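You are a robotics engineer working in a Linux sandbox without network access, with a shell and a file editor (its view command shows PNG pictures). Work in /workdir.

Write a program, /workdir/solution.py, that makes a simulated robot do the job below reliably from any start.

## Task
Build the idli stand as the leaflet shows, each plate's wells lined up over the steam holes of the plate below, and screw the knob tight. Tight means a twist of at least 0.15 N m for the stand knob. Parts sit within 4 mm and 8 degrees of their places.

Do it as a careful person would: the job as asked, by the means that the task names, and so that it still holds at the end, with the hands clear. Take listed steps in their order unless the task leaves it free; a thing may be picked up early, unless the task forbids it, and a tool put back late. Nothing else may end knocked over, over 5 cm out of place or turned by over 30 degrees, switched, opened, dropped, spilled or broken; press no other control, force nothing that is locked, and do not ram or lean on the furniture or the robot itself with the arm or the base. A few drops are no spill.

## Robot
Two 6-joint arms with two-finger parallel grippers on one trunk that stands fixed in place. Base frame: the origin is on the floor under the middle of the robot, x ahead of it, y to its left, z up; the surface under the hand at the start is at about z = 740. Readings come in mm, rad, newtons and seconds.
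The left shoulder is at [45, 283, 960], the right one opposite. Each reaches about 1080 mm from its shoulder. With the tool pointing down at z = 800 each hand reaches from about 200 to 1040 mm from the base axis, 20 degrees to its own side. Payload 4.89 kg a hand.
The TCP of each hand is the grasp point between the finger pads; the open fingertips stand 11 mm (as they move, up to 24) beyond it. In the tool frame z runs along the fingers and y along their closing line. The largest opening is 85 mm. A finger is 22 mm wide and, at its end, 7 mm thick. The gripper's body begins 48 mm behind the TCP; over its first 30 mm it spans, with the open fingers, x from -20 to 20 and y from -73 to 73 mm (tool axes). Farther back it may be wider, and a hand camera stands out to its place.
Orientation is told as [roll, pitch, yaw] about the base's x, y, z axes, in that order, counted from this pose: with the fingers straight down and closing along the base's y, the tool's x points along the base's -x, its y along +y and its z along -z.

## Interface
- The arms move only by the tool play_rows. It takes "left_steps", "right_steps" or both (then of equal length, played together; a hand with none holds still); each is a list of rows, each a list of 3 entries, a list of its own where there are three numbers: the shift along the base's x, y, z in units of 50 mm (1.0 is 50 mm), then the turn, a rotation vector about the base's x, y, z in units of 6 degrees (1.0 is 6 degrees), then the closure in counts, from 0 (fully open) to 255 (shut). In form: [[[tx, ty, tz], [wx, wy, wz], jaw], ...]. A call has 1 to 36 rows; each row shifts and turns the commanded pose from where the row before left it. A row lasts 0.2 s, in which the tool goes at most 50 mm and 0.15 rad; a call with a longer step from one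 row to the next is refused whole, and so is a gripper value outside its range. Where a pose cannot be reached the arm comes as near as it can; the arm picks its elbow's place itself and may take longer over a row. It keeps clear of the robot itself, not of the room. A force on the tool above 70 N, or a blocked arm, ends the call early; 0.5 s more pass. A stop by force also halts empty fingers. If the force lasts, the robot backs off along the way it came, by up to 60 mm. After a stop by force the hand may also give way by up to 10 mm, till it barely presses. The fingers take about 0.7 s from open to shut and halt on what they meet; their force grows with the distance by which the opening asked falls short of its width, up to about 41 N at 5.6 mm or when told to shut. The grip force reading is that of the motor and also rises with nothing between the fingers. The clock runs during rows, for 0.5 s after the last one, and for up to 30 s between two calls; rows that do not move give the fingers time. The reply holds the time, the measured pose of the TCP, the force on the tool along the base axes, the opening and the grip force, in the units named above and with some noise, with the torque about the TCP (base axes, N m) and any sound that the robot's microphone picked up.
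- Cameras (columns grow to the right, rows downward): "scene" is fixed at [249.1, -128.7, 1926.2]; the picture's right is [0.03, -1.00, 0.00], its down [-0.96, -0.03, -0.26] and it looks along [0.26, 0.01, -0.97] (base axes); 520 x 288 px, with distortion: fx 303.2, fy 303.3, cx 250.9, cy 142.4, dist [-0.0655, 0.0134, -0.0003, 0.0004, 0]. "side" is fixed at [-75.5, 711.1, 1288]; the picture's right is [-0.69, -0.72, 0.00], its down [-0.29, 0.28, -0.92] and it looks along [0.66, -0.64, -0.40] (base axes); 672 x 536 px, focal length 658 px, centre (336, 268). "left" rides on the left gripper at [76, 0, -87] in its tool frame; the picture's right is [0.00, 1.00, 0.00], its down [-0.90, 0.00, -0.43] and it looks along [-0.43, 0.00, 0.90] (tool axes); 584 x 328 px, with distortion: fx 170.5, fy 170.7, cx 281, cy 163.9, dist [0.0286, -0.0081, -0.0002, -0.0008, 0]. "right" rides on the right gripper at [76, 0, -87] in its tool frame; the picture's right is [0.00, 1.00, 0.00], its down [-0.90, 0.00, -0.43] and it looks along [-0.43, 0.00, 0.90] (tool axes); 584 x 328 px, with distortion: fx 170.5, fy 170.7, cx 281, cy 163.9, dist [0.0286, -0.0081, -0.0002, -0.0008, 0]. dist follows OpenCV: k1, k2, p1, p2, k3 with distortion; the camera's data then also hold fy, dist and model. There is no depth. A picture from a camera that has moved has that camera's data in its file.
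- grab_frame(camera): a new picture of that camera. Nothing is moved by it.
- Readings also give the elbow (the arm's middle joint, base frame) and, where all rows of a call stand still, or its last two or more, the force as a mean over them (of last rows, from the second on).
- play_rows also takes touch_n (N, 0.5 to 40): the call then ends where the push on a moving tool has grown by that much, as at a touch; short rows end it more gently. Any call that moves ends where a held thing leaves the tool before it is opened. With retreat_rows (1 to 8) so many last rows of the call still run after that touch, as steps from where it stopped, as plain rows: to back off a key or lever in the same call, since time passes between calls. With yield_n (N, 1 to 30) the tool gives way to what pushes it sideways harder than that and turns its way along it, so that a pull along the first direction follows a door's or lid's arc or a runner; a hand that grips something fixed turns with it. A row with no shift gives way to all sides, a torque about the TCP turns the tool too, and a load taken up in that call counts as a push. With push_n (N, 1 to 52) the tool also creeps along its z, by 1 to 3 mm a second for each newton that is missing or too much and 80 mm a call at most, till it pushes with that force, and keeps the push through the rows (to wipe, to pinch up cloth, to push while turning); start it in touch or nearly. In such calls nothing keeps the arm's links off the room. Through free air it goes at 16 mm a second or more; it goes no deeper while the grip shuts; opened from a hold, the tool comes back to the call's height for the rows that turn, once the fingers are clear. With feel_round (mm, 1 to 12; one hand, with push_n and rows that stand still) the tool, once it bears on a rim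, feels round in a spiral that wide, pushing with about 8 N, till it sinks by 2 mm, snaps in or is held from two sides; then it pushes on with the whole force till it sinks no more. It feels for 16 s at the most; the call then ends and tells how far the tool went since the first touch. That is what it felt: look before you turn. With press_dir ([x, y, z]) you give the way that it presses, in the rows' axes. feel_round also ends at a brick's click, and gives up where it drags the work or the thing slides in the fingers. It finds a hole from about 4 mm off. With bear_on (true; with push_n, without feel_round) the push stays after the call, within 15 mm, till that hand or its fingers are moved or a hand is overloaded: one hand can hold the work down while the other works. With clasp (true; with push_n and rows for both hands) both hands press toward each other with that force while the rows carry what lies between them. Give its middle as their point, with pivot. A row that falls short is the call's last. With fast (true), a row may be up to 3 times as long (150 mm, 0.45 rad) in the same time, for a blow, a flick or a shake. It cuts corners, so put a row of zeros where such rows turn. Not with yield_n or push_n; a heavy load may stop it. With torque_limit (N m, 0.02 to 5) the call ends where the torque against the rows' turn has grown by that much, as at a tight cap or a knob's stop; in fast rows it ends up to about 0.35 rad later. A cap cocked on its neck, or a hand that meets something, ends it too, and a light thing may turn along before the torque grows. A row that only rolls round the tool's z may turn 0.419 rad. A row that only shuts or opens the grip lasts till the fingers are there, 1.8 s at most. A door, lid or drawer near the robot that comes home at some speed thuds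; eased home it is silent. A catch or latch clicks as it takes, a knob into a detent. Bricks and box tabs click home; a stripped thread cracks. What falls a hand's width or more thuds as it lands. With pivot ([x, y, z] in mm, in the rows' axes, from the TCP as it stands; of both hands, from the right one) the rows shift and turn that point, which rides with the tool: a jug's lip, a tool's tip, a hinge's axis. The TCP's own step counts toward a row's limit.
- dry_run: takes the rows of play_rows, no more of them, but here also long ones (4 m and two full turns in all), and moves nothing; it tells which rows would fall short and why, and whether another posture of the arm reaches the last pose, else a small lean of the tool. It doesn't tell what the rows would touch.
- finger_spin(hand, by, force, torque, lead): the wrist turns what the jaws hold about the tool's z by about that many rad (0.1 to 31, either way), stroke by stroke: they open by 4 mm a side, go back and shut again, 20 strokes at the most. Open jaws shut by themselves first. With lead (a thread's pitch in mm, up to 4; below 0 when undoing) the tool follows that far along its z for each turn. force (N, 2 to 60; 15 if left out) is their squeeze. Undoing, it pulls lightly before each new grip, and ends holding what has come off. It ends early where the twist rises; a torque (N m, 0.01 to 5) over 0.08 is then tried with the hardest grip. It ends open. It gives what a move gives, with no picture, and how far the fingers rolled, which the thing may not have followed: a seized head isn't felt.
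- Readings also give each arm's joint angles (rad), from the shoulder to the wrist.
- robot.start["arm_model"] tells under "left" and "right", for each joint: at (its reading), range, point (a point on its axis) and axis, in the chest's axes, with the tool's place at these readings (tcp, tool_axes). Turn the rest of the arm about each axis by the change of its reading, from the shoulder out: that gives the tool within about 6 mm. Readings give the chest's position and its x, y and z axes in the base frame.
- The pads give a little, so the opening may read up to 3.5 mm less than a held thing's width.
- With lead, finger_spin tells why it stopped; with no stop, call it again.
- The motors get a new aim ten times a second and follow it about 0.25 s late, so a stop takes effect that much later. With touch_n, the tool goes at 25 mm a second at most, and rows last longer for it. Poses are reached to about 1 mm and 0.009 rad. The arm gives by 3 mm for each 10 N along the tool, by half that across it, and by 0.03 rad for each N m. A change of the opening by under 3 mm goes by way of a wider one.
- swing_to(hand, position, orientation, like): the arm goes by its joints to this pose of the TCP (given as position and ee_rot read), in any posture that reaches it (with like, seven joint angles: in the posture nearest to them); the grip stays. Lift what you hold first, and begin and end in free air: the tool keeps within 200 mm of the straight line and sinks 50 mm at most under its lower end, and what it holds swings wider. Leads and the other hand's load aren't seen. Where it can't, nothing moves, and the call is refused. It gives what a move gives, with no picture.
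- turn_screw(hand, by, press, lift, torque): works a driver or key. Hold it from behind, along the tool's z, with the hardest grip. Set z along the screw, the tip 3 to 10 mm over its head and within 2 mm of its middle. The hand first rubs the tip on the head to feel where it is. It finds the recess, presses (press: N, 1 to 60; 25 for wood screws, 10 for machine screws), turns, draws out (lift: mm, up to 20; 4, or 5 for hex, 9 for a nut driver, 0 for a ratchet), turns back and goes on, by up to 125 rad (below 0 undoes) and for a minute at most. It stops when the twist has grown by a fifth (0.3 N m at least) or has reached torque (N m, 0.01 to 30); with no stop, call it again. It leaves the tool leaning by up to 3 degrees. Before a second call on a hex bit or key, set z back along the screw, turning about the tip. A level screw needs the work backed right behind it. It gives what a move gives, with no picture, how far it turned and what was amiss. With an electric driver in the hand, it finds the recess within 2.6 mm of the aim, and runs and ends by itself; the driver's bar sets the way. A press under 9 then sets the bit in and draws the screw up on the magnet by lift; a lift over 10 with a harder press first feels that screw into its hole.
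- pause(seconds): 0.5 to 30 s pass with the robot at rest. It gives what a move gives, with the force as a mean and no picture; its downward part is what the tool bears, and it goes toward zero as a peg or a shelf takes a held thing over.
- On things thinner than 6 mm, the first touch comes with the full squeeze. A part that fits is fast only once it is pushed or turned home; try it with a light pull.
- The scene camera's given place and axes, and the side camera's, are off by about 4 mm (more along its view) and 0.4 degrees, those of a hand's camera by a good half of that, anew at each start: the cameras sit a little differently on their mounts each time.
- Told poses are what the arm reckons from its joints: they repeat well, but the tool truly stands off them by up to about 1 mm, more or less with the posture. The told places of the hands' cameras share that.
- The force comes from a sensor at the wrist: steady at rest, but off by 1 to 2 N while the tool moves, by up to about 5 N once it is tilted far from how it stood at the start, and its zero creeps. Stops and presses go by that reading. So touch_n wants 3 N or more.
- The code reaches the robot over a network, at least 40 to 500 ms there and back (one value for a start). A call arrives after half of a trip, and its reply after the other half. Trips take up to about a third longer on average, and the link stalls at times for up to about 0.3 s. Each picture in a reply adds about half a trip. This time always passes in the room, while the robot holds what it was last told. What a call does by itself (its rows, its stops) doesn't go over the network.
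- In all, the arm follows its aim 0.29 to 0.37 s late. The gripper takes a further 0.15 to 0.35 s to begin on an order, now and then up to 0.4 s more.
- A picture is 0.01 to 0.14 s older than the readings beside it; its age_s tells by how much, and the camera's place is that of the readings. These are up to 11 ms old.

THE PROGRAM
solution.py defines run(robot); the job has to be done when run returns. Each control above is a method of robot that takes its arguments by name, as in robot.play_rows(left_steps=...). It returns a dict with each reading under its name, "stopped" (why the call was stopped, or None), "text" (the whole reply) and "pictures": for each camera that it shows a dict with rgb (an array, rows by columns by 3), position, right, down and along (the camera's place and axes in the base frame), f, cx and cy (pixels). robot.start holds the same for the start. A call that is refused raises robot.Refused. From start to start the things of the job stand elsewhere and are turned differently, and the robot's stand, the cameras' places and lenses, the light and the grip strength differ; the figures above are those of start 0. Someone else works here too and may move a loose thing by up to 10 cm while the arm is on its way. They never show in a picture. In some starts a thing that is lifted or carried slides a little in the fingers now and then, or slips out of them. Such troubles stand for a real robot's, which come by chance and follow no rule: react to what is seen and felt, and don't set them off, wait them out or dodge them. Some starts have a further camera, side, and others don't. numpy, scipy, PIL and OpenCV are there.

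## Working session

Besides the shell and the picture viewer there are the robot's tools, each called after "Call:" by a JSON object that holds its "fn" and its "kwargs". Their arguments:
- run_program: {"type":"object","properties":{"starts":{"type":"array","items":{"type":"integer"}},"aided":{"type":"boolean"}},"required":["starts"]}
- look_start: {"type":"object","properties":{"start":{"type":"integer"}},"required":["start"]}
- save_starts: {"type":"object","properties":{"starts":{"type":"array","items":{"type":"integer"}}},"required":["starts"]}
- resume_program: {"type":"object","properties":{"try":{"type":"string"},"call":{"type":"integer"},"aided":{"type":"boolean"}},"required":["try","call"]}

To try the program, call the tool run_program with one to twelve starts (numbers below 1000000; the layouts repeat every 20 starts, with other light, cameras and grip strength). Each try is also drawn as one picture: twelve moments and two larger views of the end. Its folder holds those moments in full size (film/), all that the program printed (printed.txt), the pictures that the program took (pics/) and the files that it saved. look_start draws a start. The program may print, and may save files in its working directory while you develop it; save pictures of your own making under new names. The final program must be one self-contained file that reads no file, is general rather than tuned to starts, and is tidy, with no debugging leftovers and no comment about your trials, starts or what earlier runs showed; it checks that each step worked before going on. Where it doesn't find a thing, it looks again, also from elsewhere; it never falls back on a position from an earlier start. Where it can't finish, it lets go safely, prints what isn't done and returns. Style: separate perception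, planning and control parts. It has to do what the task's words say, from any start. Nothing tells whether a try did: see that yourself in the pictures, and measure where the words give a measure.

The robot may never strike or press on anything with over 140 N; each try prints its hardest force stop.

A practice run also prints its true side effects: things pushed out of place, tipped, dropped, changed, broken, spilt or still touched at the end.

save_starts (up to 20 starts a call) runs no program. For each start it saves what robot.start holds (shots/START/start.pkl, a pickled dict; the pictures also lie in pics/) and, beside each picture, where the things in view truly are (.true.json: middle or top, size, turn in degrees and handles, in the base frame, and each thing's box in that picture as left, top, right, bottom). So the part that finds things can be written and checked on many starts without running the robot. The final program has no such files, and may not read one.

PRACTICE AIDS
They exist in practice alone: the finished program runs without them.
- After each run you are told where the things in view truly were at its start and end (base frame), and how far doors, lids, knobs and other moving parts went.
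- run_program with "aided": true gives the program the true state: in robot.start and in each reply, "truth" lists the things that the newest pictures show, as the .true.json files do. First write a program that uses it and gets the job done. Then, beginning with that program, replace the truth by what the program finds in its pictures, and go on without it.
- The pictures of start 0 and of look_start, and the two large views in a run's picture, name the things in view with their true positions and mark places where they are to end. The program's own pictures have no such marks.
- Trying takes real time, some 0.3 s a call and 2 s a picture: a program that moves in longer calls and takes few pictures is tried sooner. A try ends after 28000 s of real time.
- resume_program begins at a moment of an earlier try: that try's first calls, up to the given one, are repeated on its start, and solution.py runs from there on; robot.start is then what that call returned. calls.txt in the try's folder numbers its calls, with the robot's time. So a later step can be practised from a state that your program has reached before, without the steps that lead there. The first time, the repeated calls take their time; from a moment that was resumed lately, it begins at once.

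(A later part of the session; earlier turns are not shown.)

```bash
cd /workdir; ls runs/003_start0 runs/003_start0/pics; head -40 runs/003_start0/printed.txt; head -20 runs/003_start0/calls.txt
```

```text
runs/003_start0:
calls.txt
film
film.png
pics
printed.txt
solution.py

runs/003_start0/pics:
000_left.json
000_left.png
000_right.json
000_right.png
000_scene.json
000_scene.png
000_side.json
000_side.png
005_right.json
005_right.png
008_right.json
008_right.png
012_right.json
012_right.png
015_right.json
015_right.png
019_right.json
019_right.png
023_right.json
023_right.png
026_right.json
026_right.png
032_right.json
032_right.png
035_right.json
035_right.png
039_right.json
039_right.png
042_right.json
042_right.png
046_right.json
046_right.png
049_right.json
049_right.png
054_right.json
054_right.png
058_right.json
058_right.png
064_right.json
064_right.png
clock: 1.8
left_position: [507.4, 237.8, 1086.1]
left_ee_rot: [0.0, 0.0, 0.0]
left_force: [0.1, 0.1, -0.5]
left_moment: [-0.03, 0.02, 0.0]
left_opening: 85.3
left_grip_force: 0.1
left_joint angles: [0.105, -0.056, 0.0, 1.77, 1.714, 1.571, 0.105]
left_elbow: [35.9, 416.2, 1384.0]
right_position: [600.2, -408.5, 1050.5]
right_ee_rot: [0.003, -0.648, 0.0]
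right_force: [-0.3, 0.6, 0.5]
right_moment: [-0.07, 0.02, -0.03]
right_opening: 85.3
right_grip_force: 0.1
right_joint angles: [-0.319, -0.117, 0.0, 2.213, 2.721, 1.377, -0.258]
right_elbow: [14.8, -398.0, 1382.0]
right joints allow a turn about the tool's z of: [3.316, -2.793]
chest position: [0.0, -0.1, 960.1]
chest axes: [[1.0, -0.0001, 0.0], [0.0001, 1.0, 0.0], [0.0, 0.0, 1.0]]
dict_keys(['stopped', 'text', 'clock', 'left_position', 'left_ee_rot', 'left_force', 'left_moment', 'left_opening', 'left_grip_force', 'left_joint angles', 'left_elbow', 'right_position', 'right_ee_rot', 'right_force', 'right_moment', 'right_opening', 'right_grip_force', 'right_joint angles', 'right_elbow', "right joints allow a turn about the tool's z of", 'chest position', 'chest axes', 'truth', 'pictures'])
leaf t 5.1 p [730.2, -409.5, 913.6] rot [0.002, -0.648, -0.001] F [-0.2, -0.3, 0.5] M [0.02, 0.01, 0.05] open 85.3 gf 0.0 stop None []
taken dict_keys(['stopped', 'text', 'taken', 'truth', 'pictures'])
leafclose t 8.9 p [846.7, -518.6, 932.7] rot [-0.009, -0.644, 0.005] F [0.1, 0.4, 0.6] M [-0.03, 0.05, -0.01] open 85.3 gf 0.0 stop None []
leafclose t 12.3 p [847.1, -409.4, 933.6] rot [0.005, -0.644, -0.002] F [0.1, -0.2, 0.6] M [0.03, 0.05, 0.06] open 85.3 gf 0.0 stop None []
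leafclose t 15.7 p [846.1, -298.9, 932.7] rot [-0.003, -0.644, -0.005] F [0.6, 0.2, 0.3] M [-0.03, 0.08, 0.03] open 85.3 gf 0.0 stop None []
leafclose t 19.6 p [810.3, -519.2, 862.1] rot [0.003, -0.642, -0.002] F [-0.3, 0.2, 0.5] M [-0.02, 0.02, 0.01] open 85.3 gf 0.0 stop None []
leafclose t 23.0 p [810.1, -409.2, 861.2] rot [-0.005, -0.651, 0.004] F [0.1, -0.3, 0.4] M [0.05, 0.03, 0.04] open 85.3 gf 0.0 stop None []
leafclose t 26.4 p [810.4, -298.8, 862.1] rot [0.007, -0.64, -0.004] F [0.0, -0.7, 0.4] M [0.08, 0.02, 0.09] open 85.3 gf 0.1 stop None []
plate t 31.9 p [653.3, -282.1, 859.2] rot [0.003, 0.004, 0.002] F [-0.6, -0.1, 0.7] M [-0.01, -0.08, 0.01] open 85.3 gf 0.0 stop None []
plate t 35.1 p [652.8, -282.0, 800.6] rot [0.003, 0.004, 0.002] F [-0.3, -0.1, 1.1] M [0.02, -0.03, 0.0] open 85.3 gf 0.1 stop None []
plate t 38.2 p [690.5, -282.0, 799.4] rot [-0.005, -0.004, 0.002] F [0.0, 0.2, 0.7] M [-0.03, 0.01, 0.02] open 85.3 gf 0.0 stop None []
plate side t 42.0 p [640.0, -281.6, 800.0] rot [0.005, -0.611, -0.002] F [0.1, 0.2, 0.7] M [-0.02, 0.08, 0.01] open 85.3 gf 0.1 stop None []
spacer t 46.2 p [626.4, -498.3, 830.2] rot [-0.003, 0.005, 0.002] F [0.0, 0.2, 0.7] M [-0.03, 0.01, 0.01] open 85.3 gf 0.0 stop None []
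spacer t 49.3 p [626.9, -498.3, 784.7] rot [-0.003, -0.003, 0.002] F [0.1, -0.4, 0.5] M [0.05, 0.03, 0.0] open 85.3 gf 0.1 stop None []
foot t 55.9 p [420.8, -176.6, 929.9] rot [0.0, -0.004, 0.0] F [0.1, -0.6, 0.6] M [0.08, 0.03, 0.03] open 85.3 gf 0.0 stop None []
foot t 58.8 p [420.8, -175.3, 899.6] rot [0.0, 0.005, 0.0] F [0.0, 0.0, 1.2] M [0.0, 0.01, 0.01] open 85.3 gf 0.1 stop None []
knob t 66.3 p [818.5, -76.1, 790.9] rot [0.002, 0.0, 0.0] F [-0.3, -0.2, 1.0] M [0.03, -0.02, 0.0] open 85.3 gf 0.0 stop None []
1 1.8 s play_rows
2 3.8 s play_rows
3 5.1 s play_rows
4 5.5 s grab_frame
5 7.5 s play_rows
6 8.9 s play_rows
7 9.3 s grab_frame
8 11.0 s play_rows
9 12.3 s play_rows
10 12.7 s grab_frame
11 14.3 s play_rows
12 15.7 s play_rows
13 16.0 s grab_frame
14 18.3 s play_rows
15 19.6 s play_rows
16 19.9 s grab_frame
17 21.7 s play_rows
18 23.0 s play_rows
19 23.4 s grab_frame
20 25.0 s play_rows
```

```bash
cd /workdir; cat > vis.py <<'E'
import numpy as np, cv2, json, glob
def load(path):
    c=json.load(open(path.replace('.png','.json')))
    for k in ('position','right','down','along'): c[k]=np.array(c[k],float)
    c['rgb']=cv2.imread(path)[:,:,::-1].copy(); return c
def project(c,P):
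    d=np.asarray(P,float)-c['position']
    z=d@c['along']; x=d@c['right']/z; y=d@c['down']/z
    k=c.get('dist',None)
    if k is not None:
        r2=x*x+y*y; g=1+k[0]*r2+k[1]*r2*r2+k[4]*r2**3
        x,y=x*g+2*k[2]*x*y+k[3]*(r2+2*x*x), y*g+k[2]*(r2+2*y*y)+2*k[3]*x*y
    return np.stack([c['f']*x+c['cx'],c.get('fy',c['f'])*y+c['cy']],-1)
def plane(c,o,ex,ey,w,h,res):
    u,v=np.meshgrid((np.arange(int(w/res))+.5)*res-w/2,(np.arange(int(h/res))+.5)*res-h/2)
    P=np.array(o)+u[...,None]*np.array(ex)+v[...,None]*np.array(ey)
    q=project(c,P).astype(np.float32)
    return cv2.remap(c['rgb'],q[...,0],q[...,1],cv2.INTER_CUBIC)
def sheet(paths,out,cols=2,scale=1.5,crop=None):
    ims=[]
    for p in paths:
        im=cv2.imread(p) if isinstance(p,str) else p
        if crop: im=im[crop[1]:crop[3],crop[0]:crop[2]]
        im=cv2.resize(im,None,fx=scale,fy=scale,interpolation=cv2.INTER_CUBIC)
        if isinstance(p,str): cv2.putText(im,p.split('/')[-1],(5,15),0,0.5,(0,255,255),1)
        ims.append(im)
    H=max(i.shape[0] for i in ims); W=max(i.shape[1] for i in ims)
    ims=[cv2.copyMakeBorder(i,0,H-i.shape[0],0,W-i.shape[1],0) for i in ims]
    while len(ims)%cols: ims.append(np.zeros_like(ims[0]))
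    cv2.imwrite(out,np.vstack([np.hstack(ims[i:i+cols]) for i in range(0,len(ims),cols)]))
E
python3 -c "
from vis import *
d='runs/003_start0/pics/'
sheet([d+'005_right.png'],'pics/a.png',1,3)
sheet([d+f'{i:03d}_right.png' for i in (8,12,15,19,23,26)],'pics/b.png',2,2.2,(100,0,480,240))
"
```

```text
(no output)
```

View /workdir/pics/a.png

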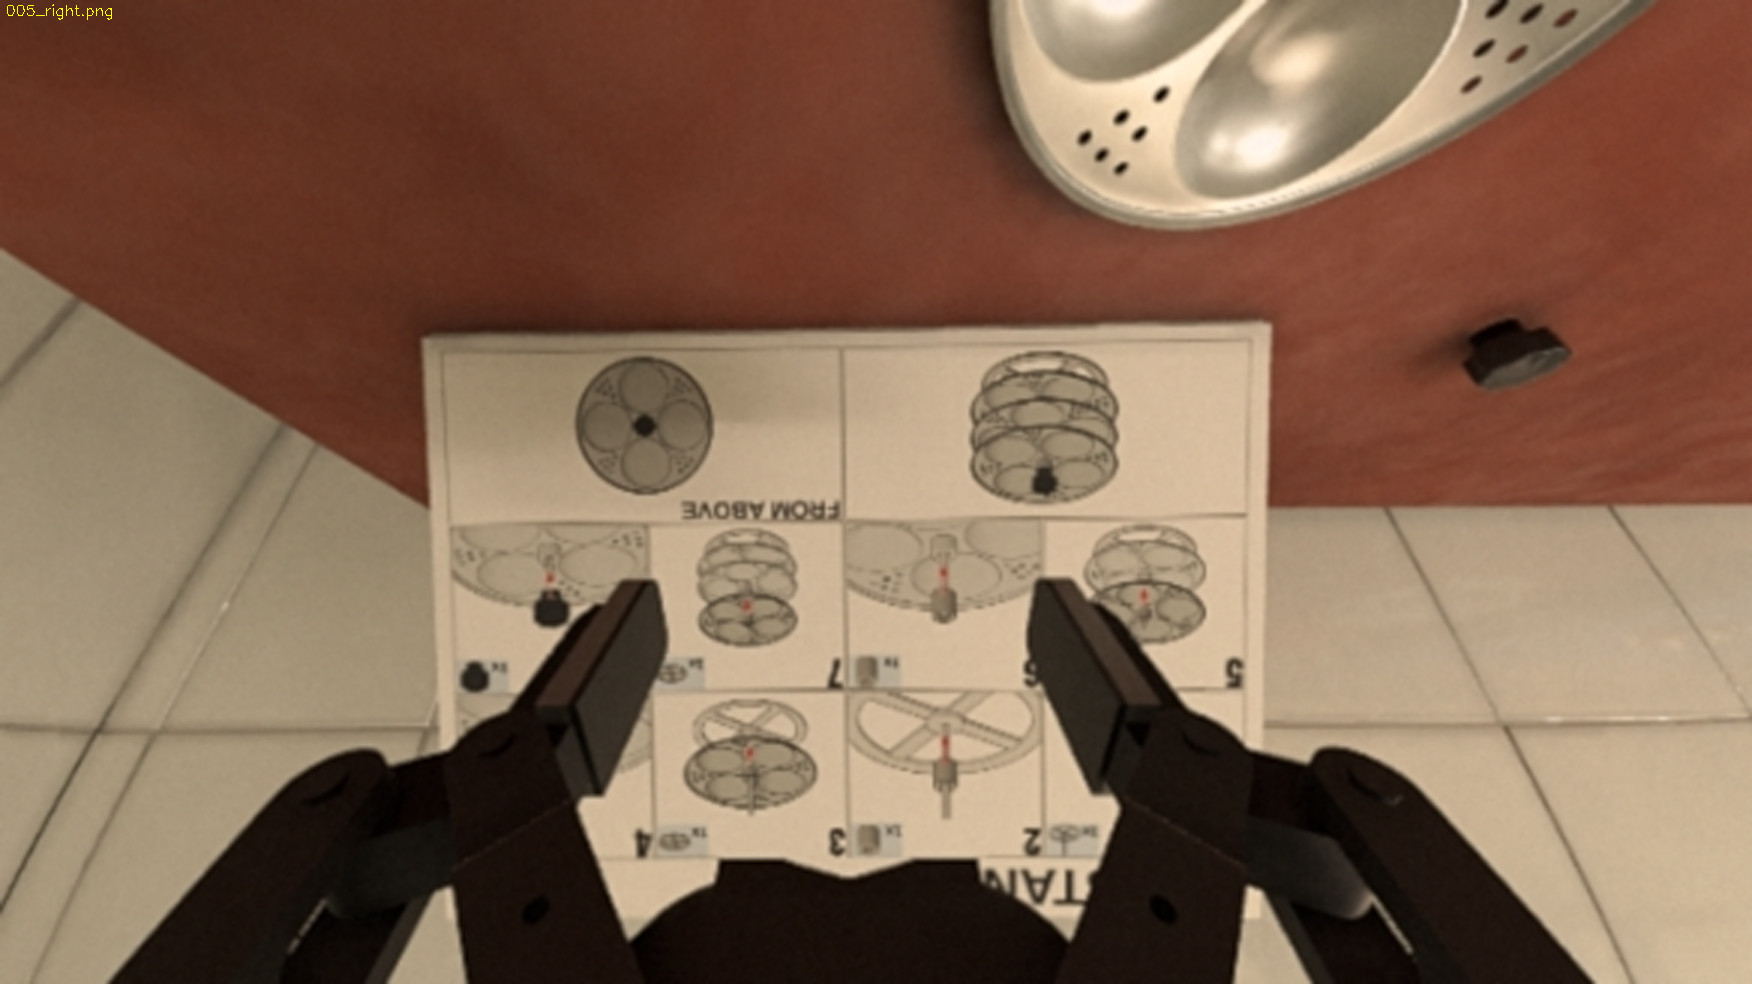

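View /workdir/pics/b.png

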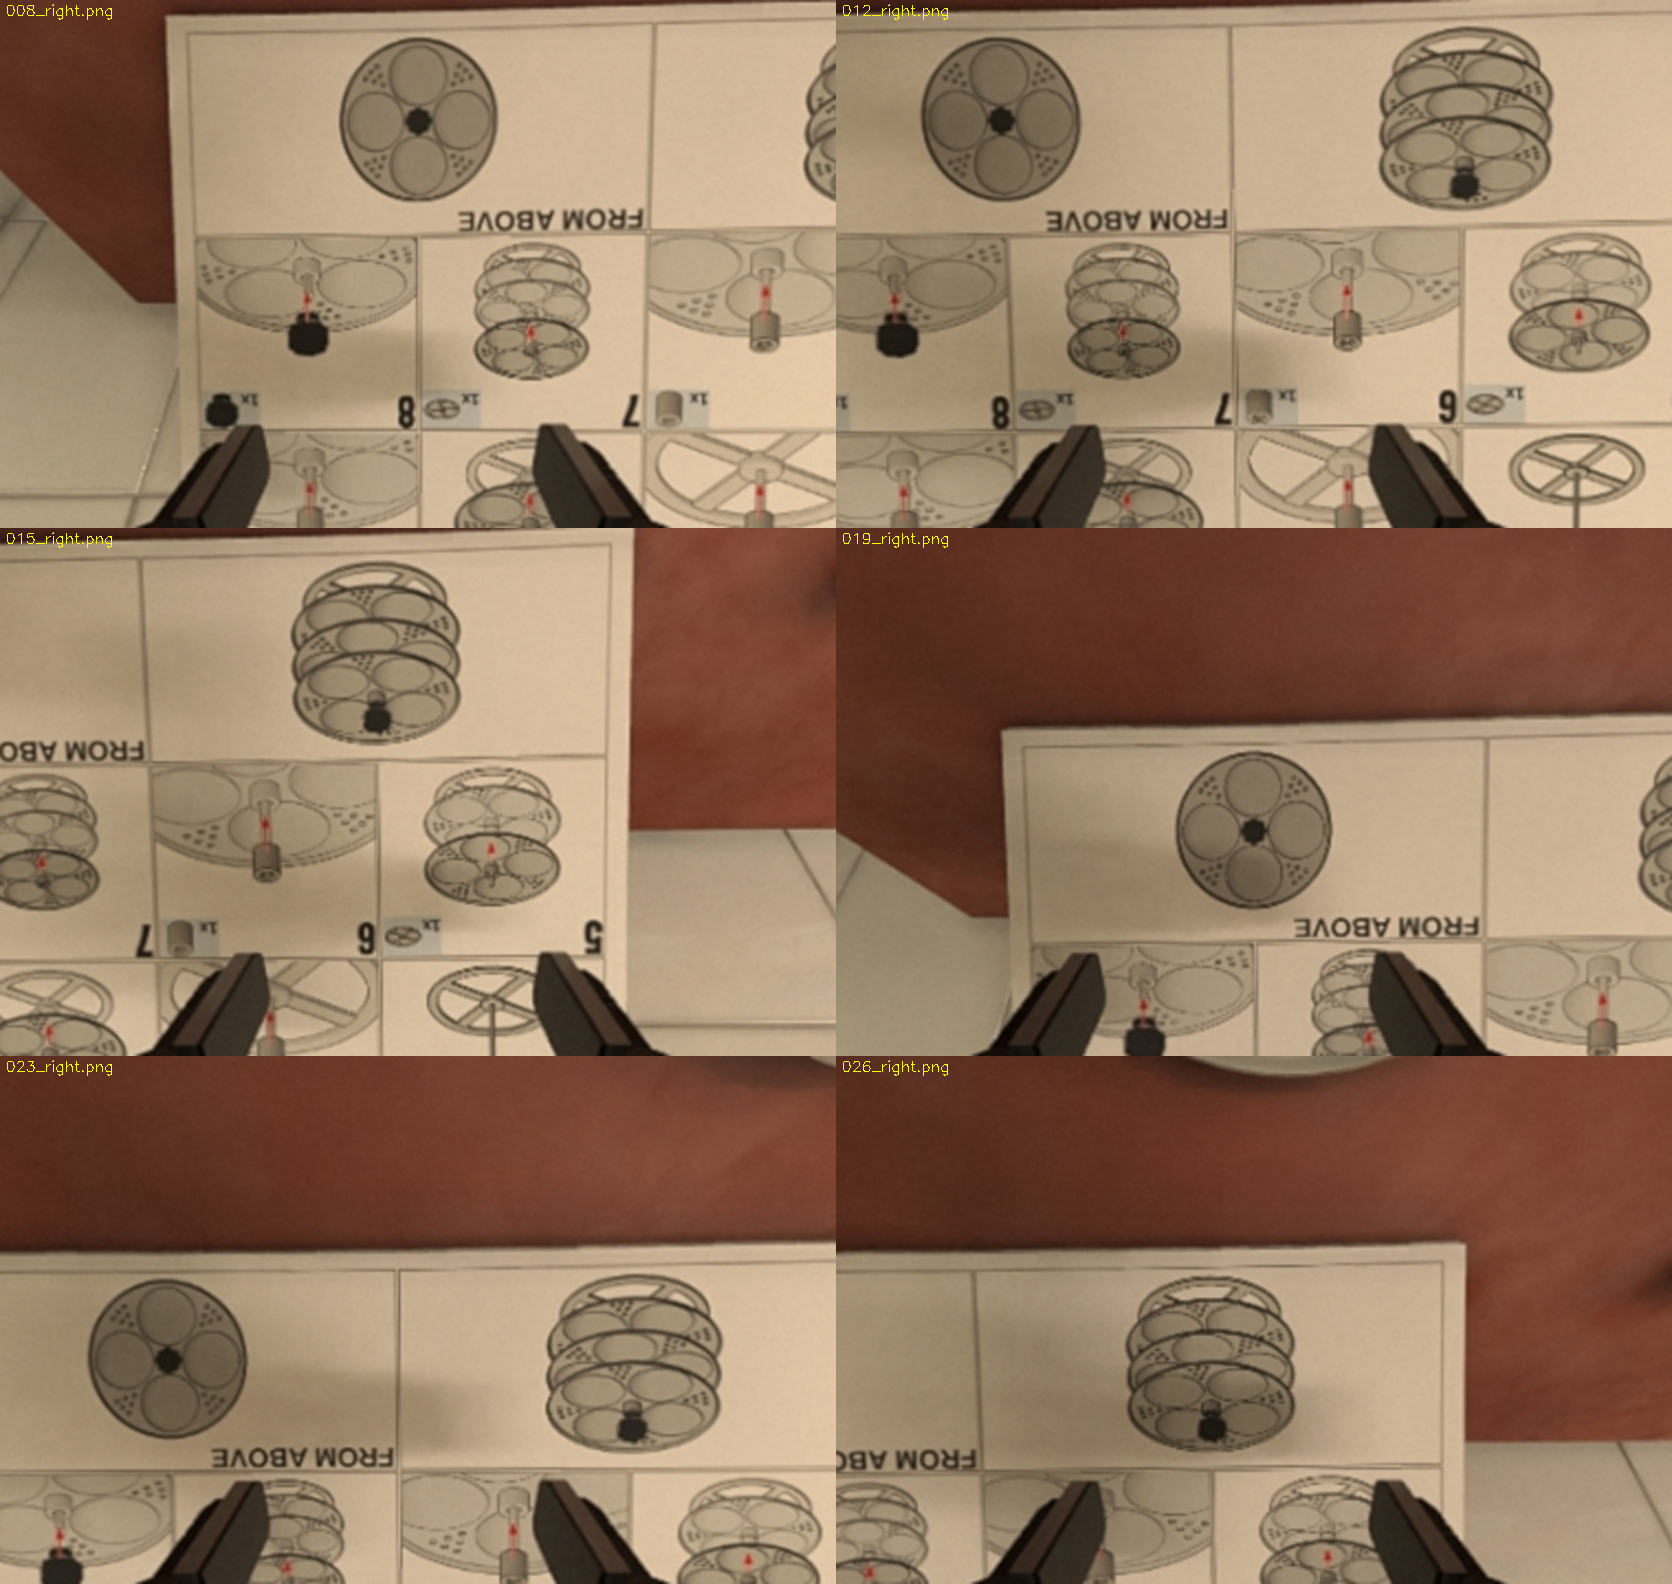

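```bash
cd /workdir; python3 -c "
from vis import *
d='runs/003_start0/pics/'
sheet([d+f'{i:03d}_right.png' for i in (32,35,39,42)],'pics/a.png',2,1.6)
sheet([d+f'{i:03d}_right.png' for i in (46,49,54,58,64)],'pics/b.png',3,2.6,(160,0,400,260))
"
```

```text
(no output)
```

View /workdir/pics/a.png

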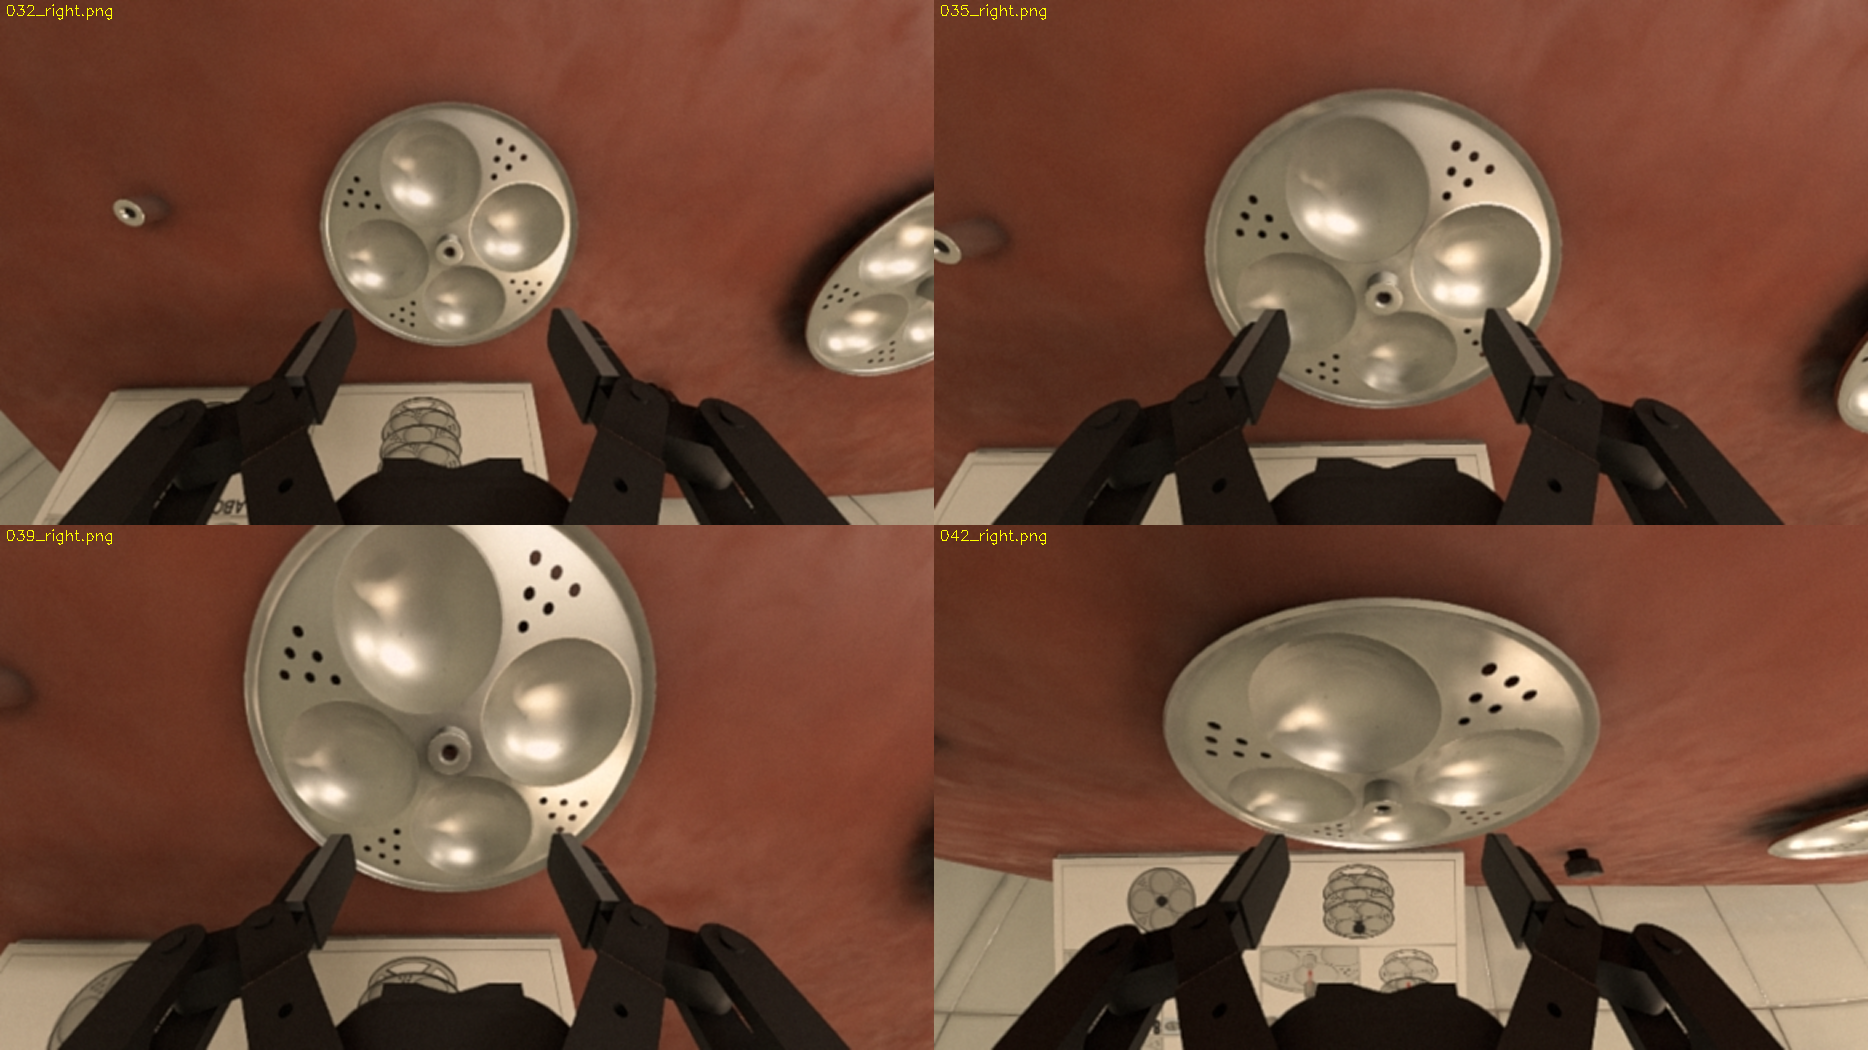

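View /workdir/pics/b.png

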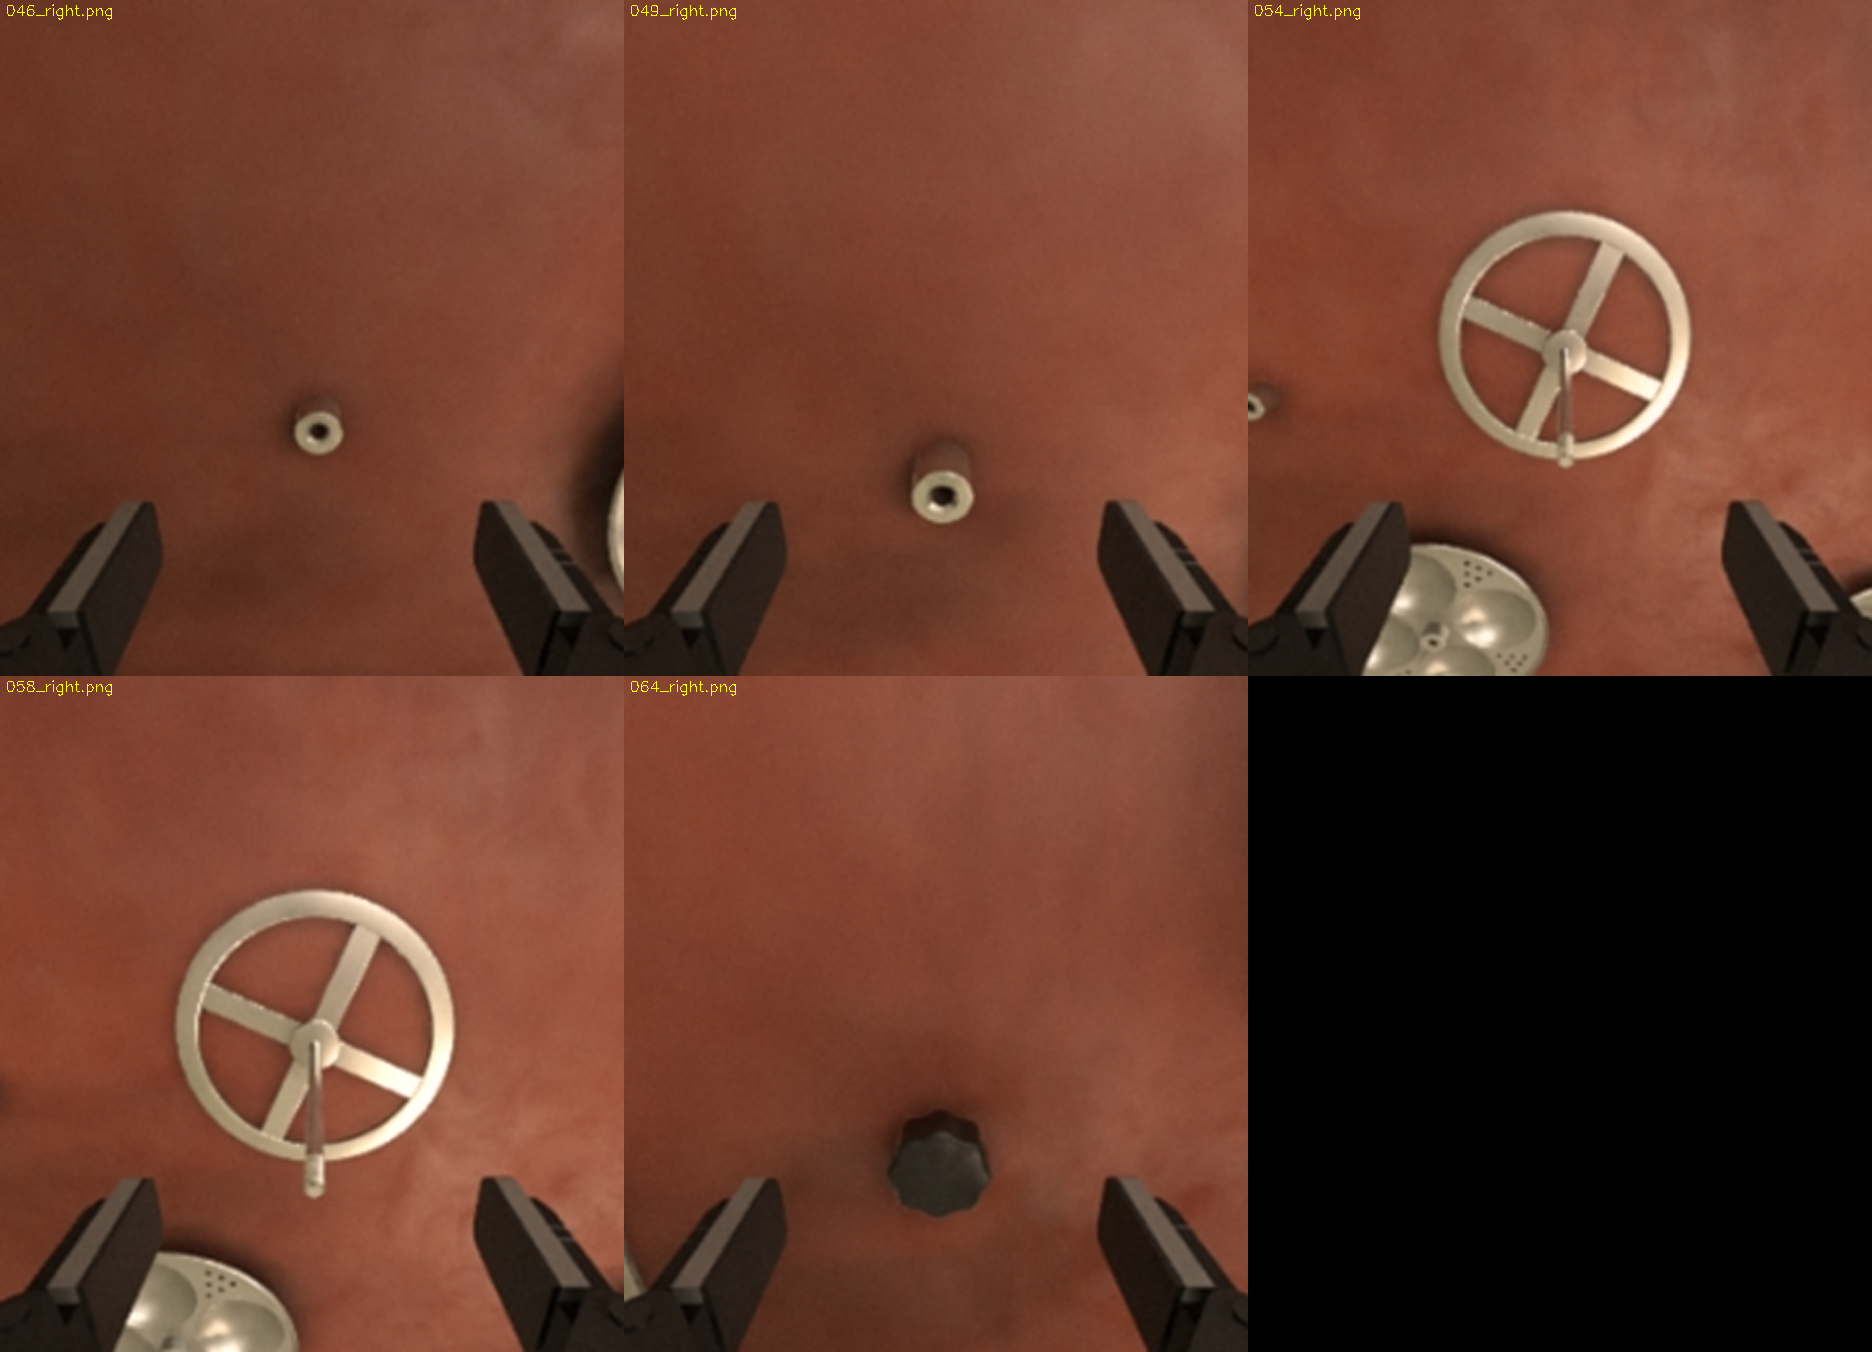

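```bash
cd /workdir; cat > m1.py <<'E'
from vis import *
from scipy.optimize import least_squares
d='runs/003_start0/pics/'
cs=[load(d+f'{i:03d}_right.png') for i in (32,35,39,42)]
ims=[plane(c,[653,-282,754],[0,-1,0],[-1,0,0],200,200,0.25)[:,:,::-1] for c in cs]
sheet(ims,'pics/a.png',2,1)
cs=[load(d+f'{i:03d}_right.png') for i in (54,58)]
ims=[plane(c,[421,-176,744],[0,-1,0],[-1,0,0],200,200,0.25)[:,:,::-1] for c in cs]
ims+=[plane(c,[421,-176,820],[0,-1,0],[0,0,-1],200,200,0.25)[:,:,::-1] for c in cs]
sheet(ims,'pics/b.png',2,1)
E
python3 m1.py
```

```text
(no output)
```

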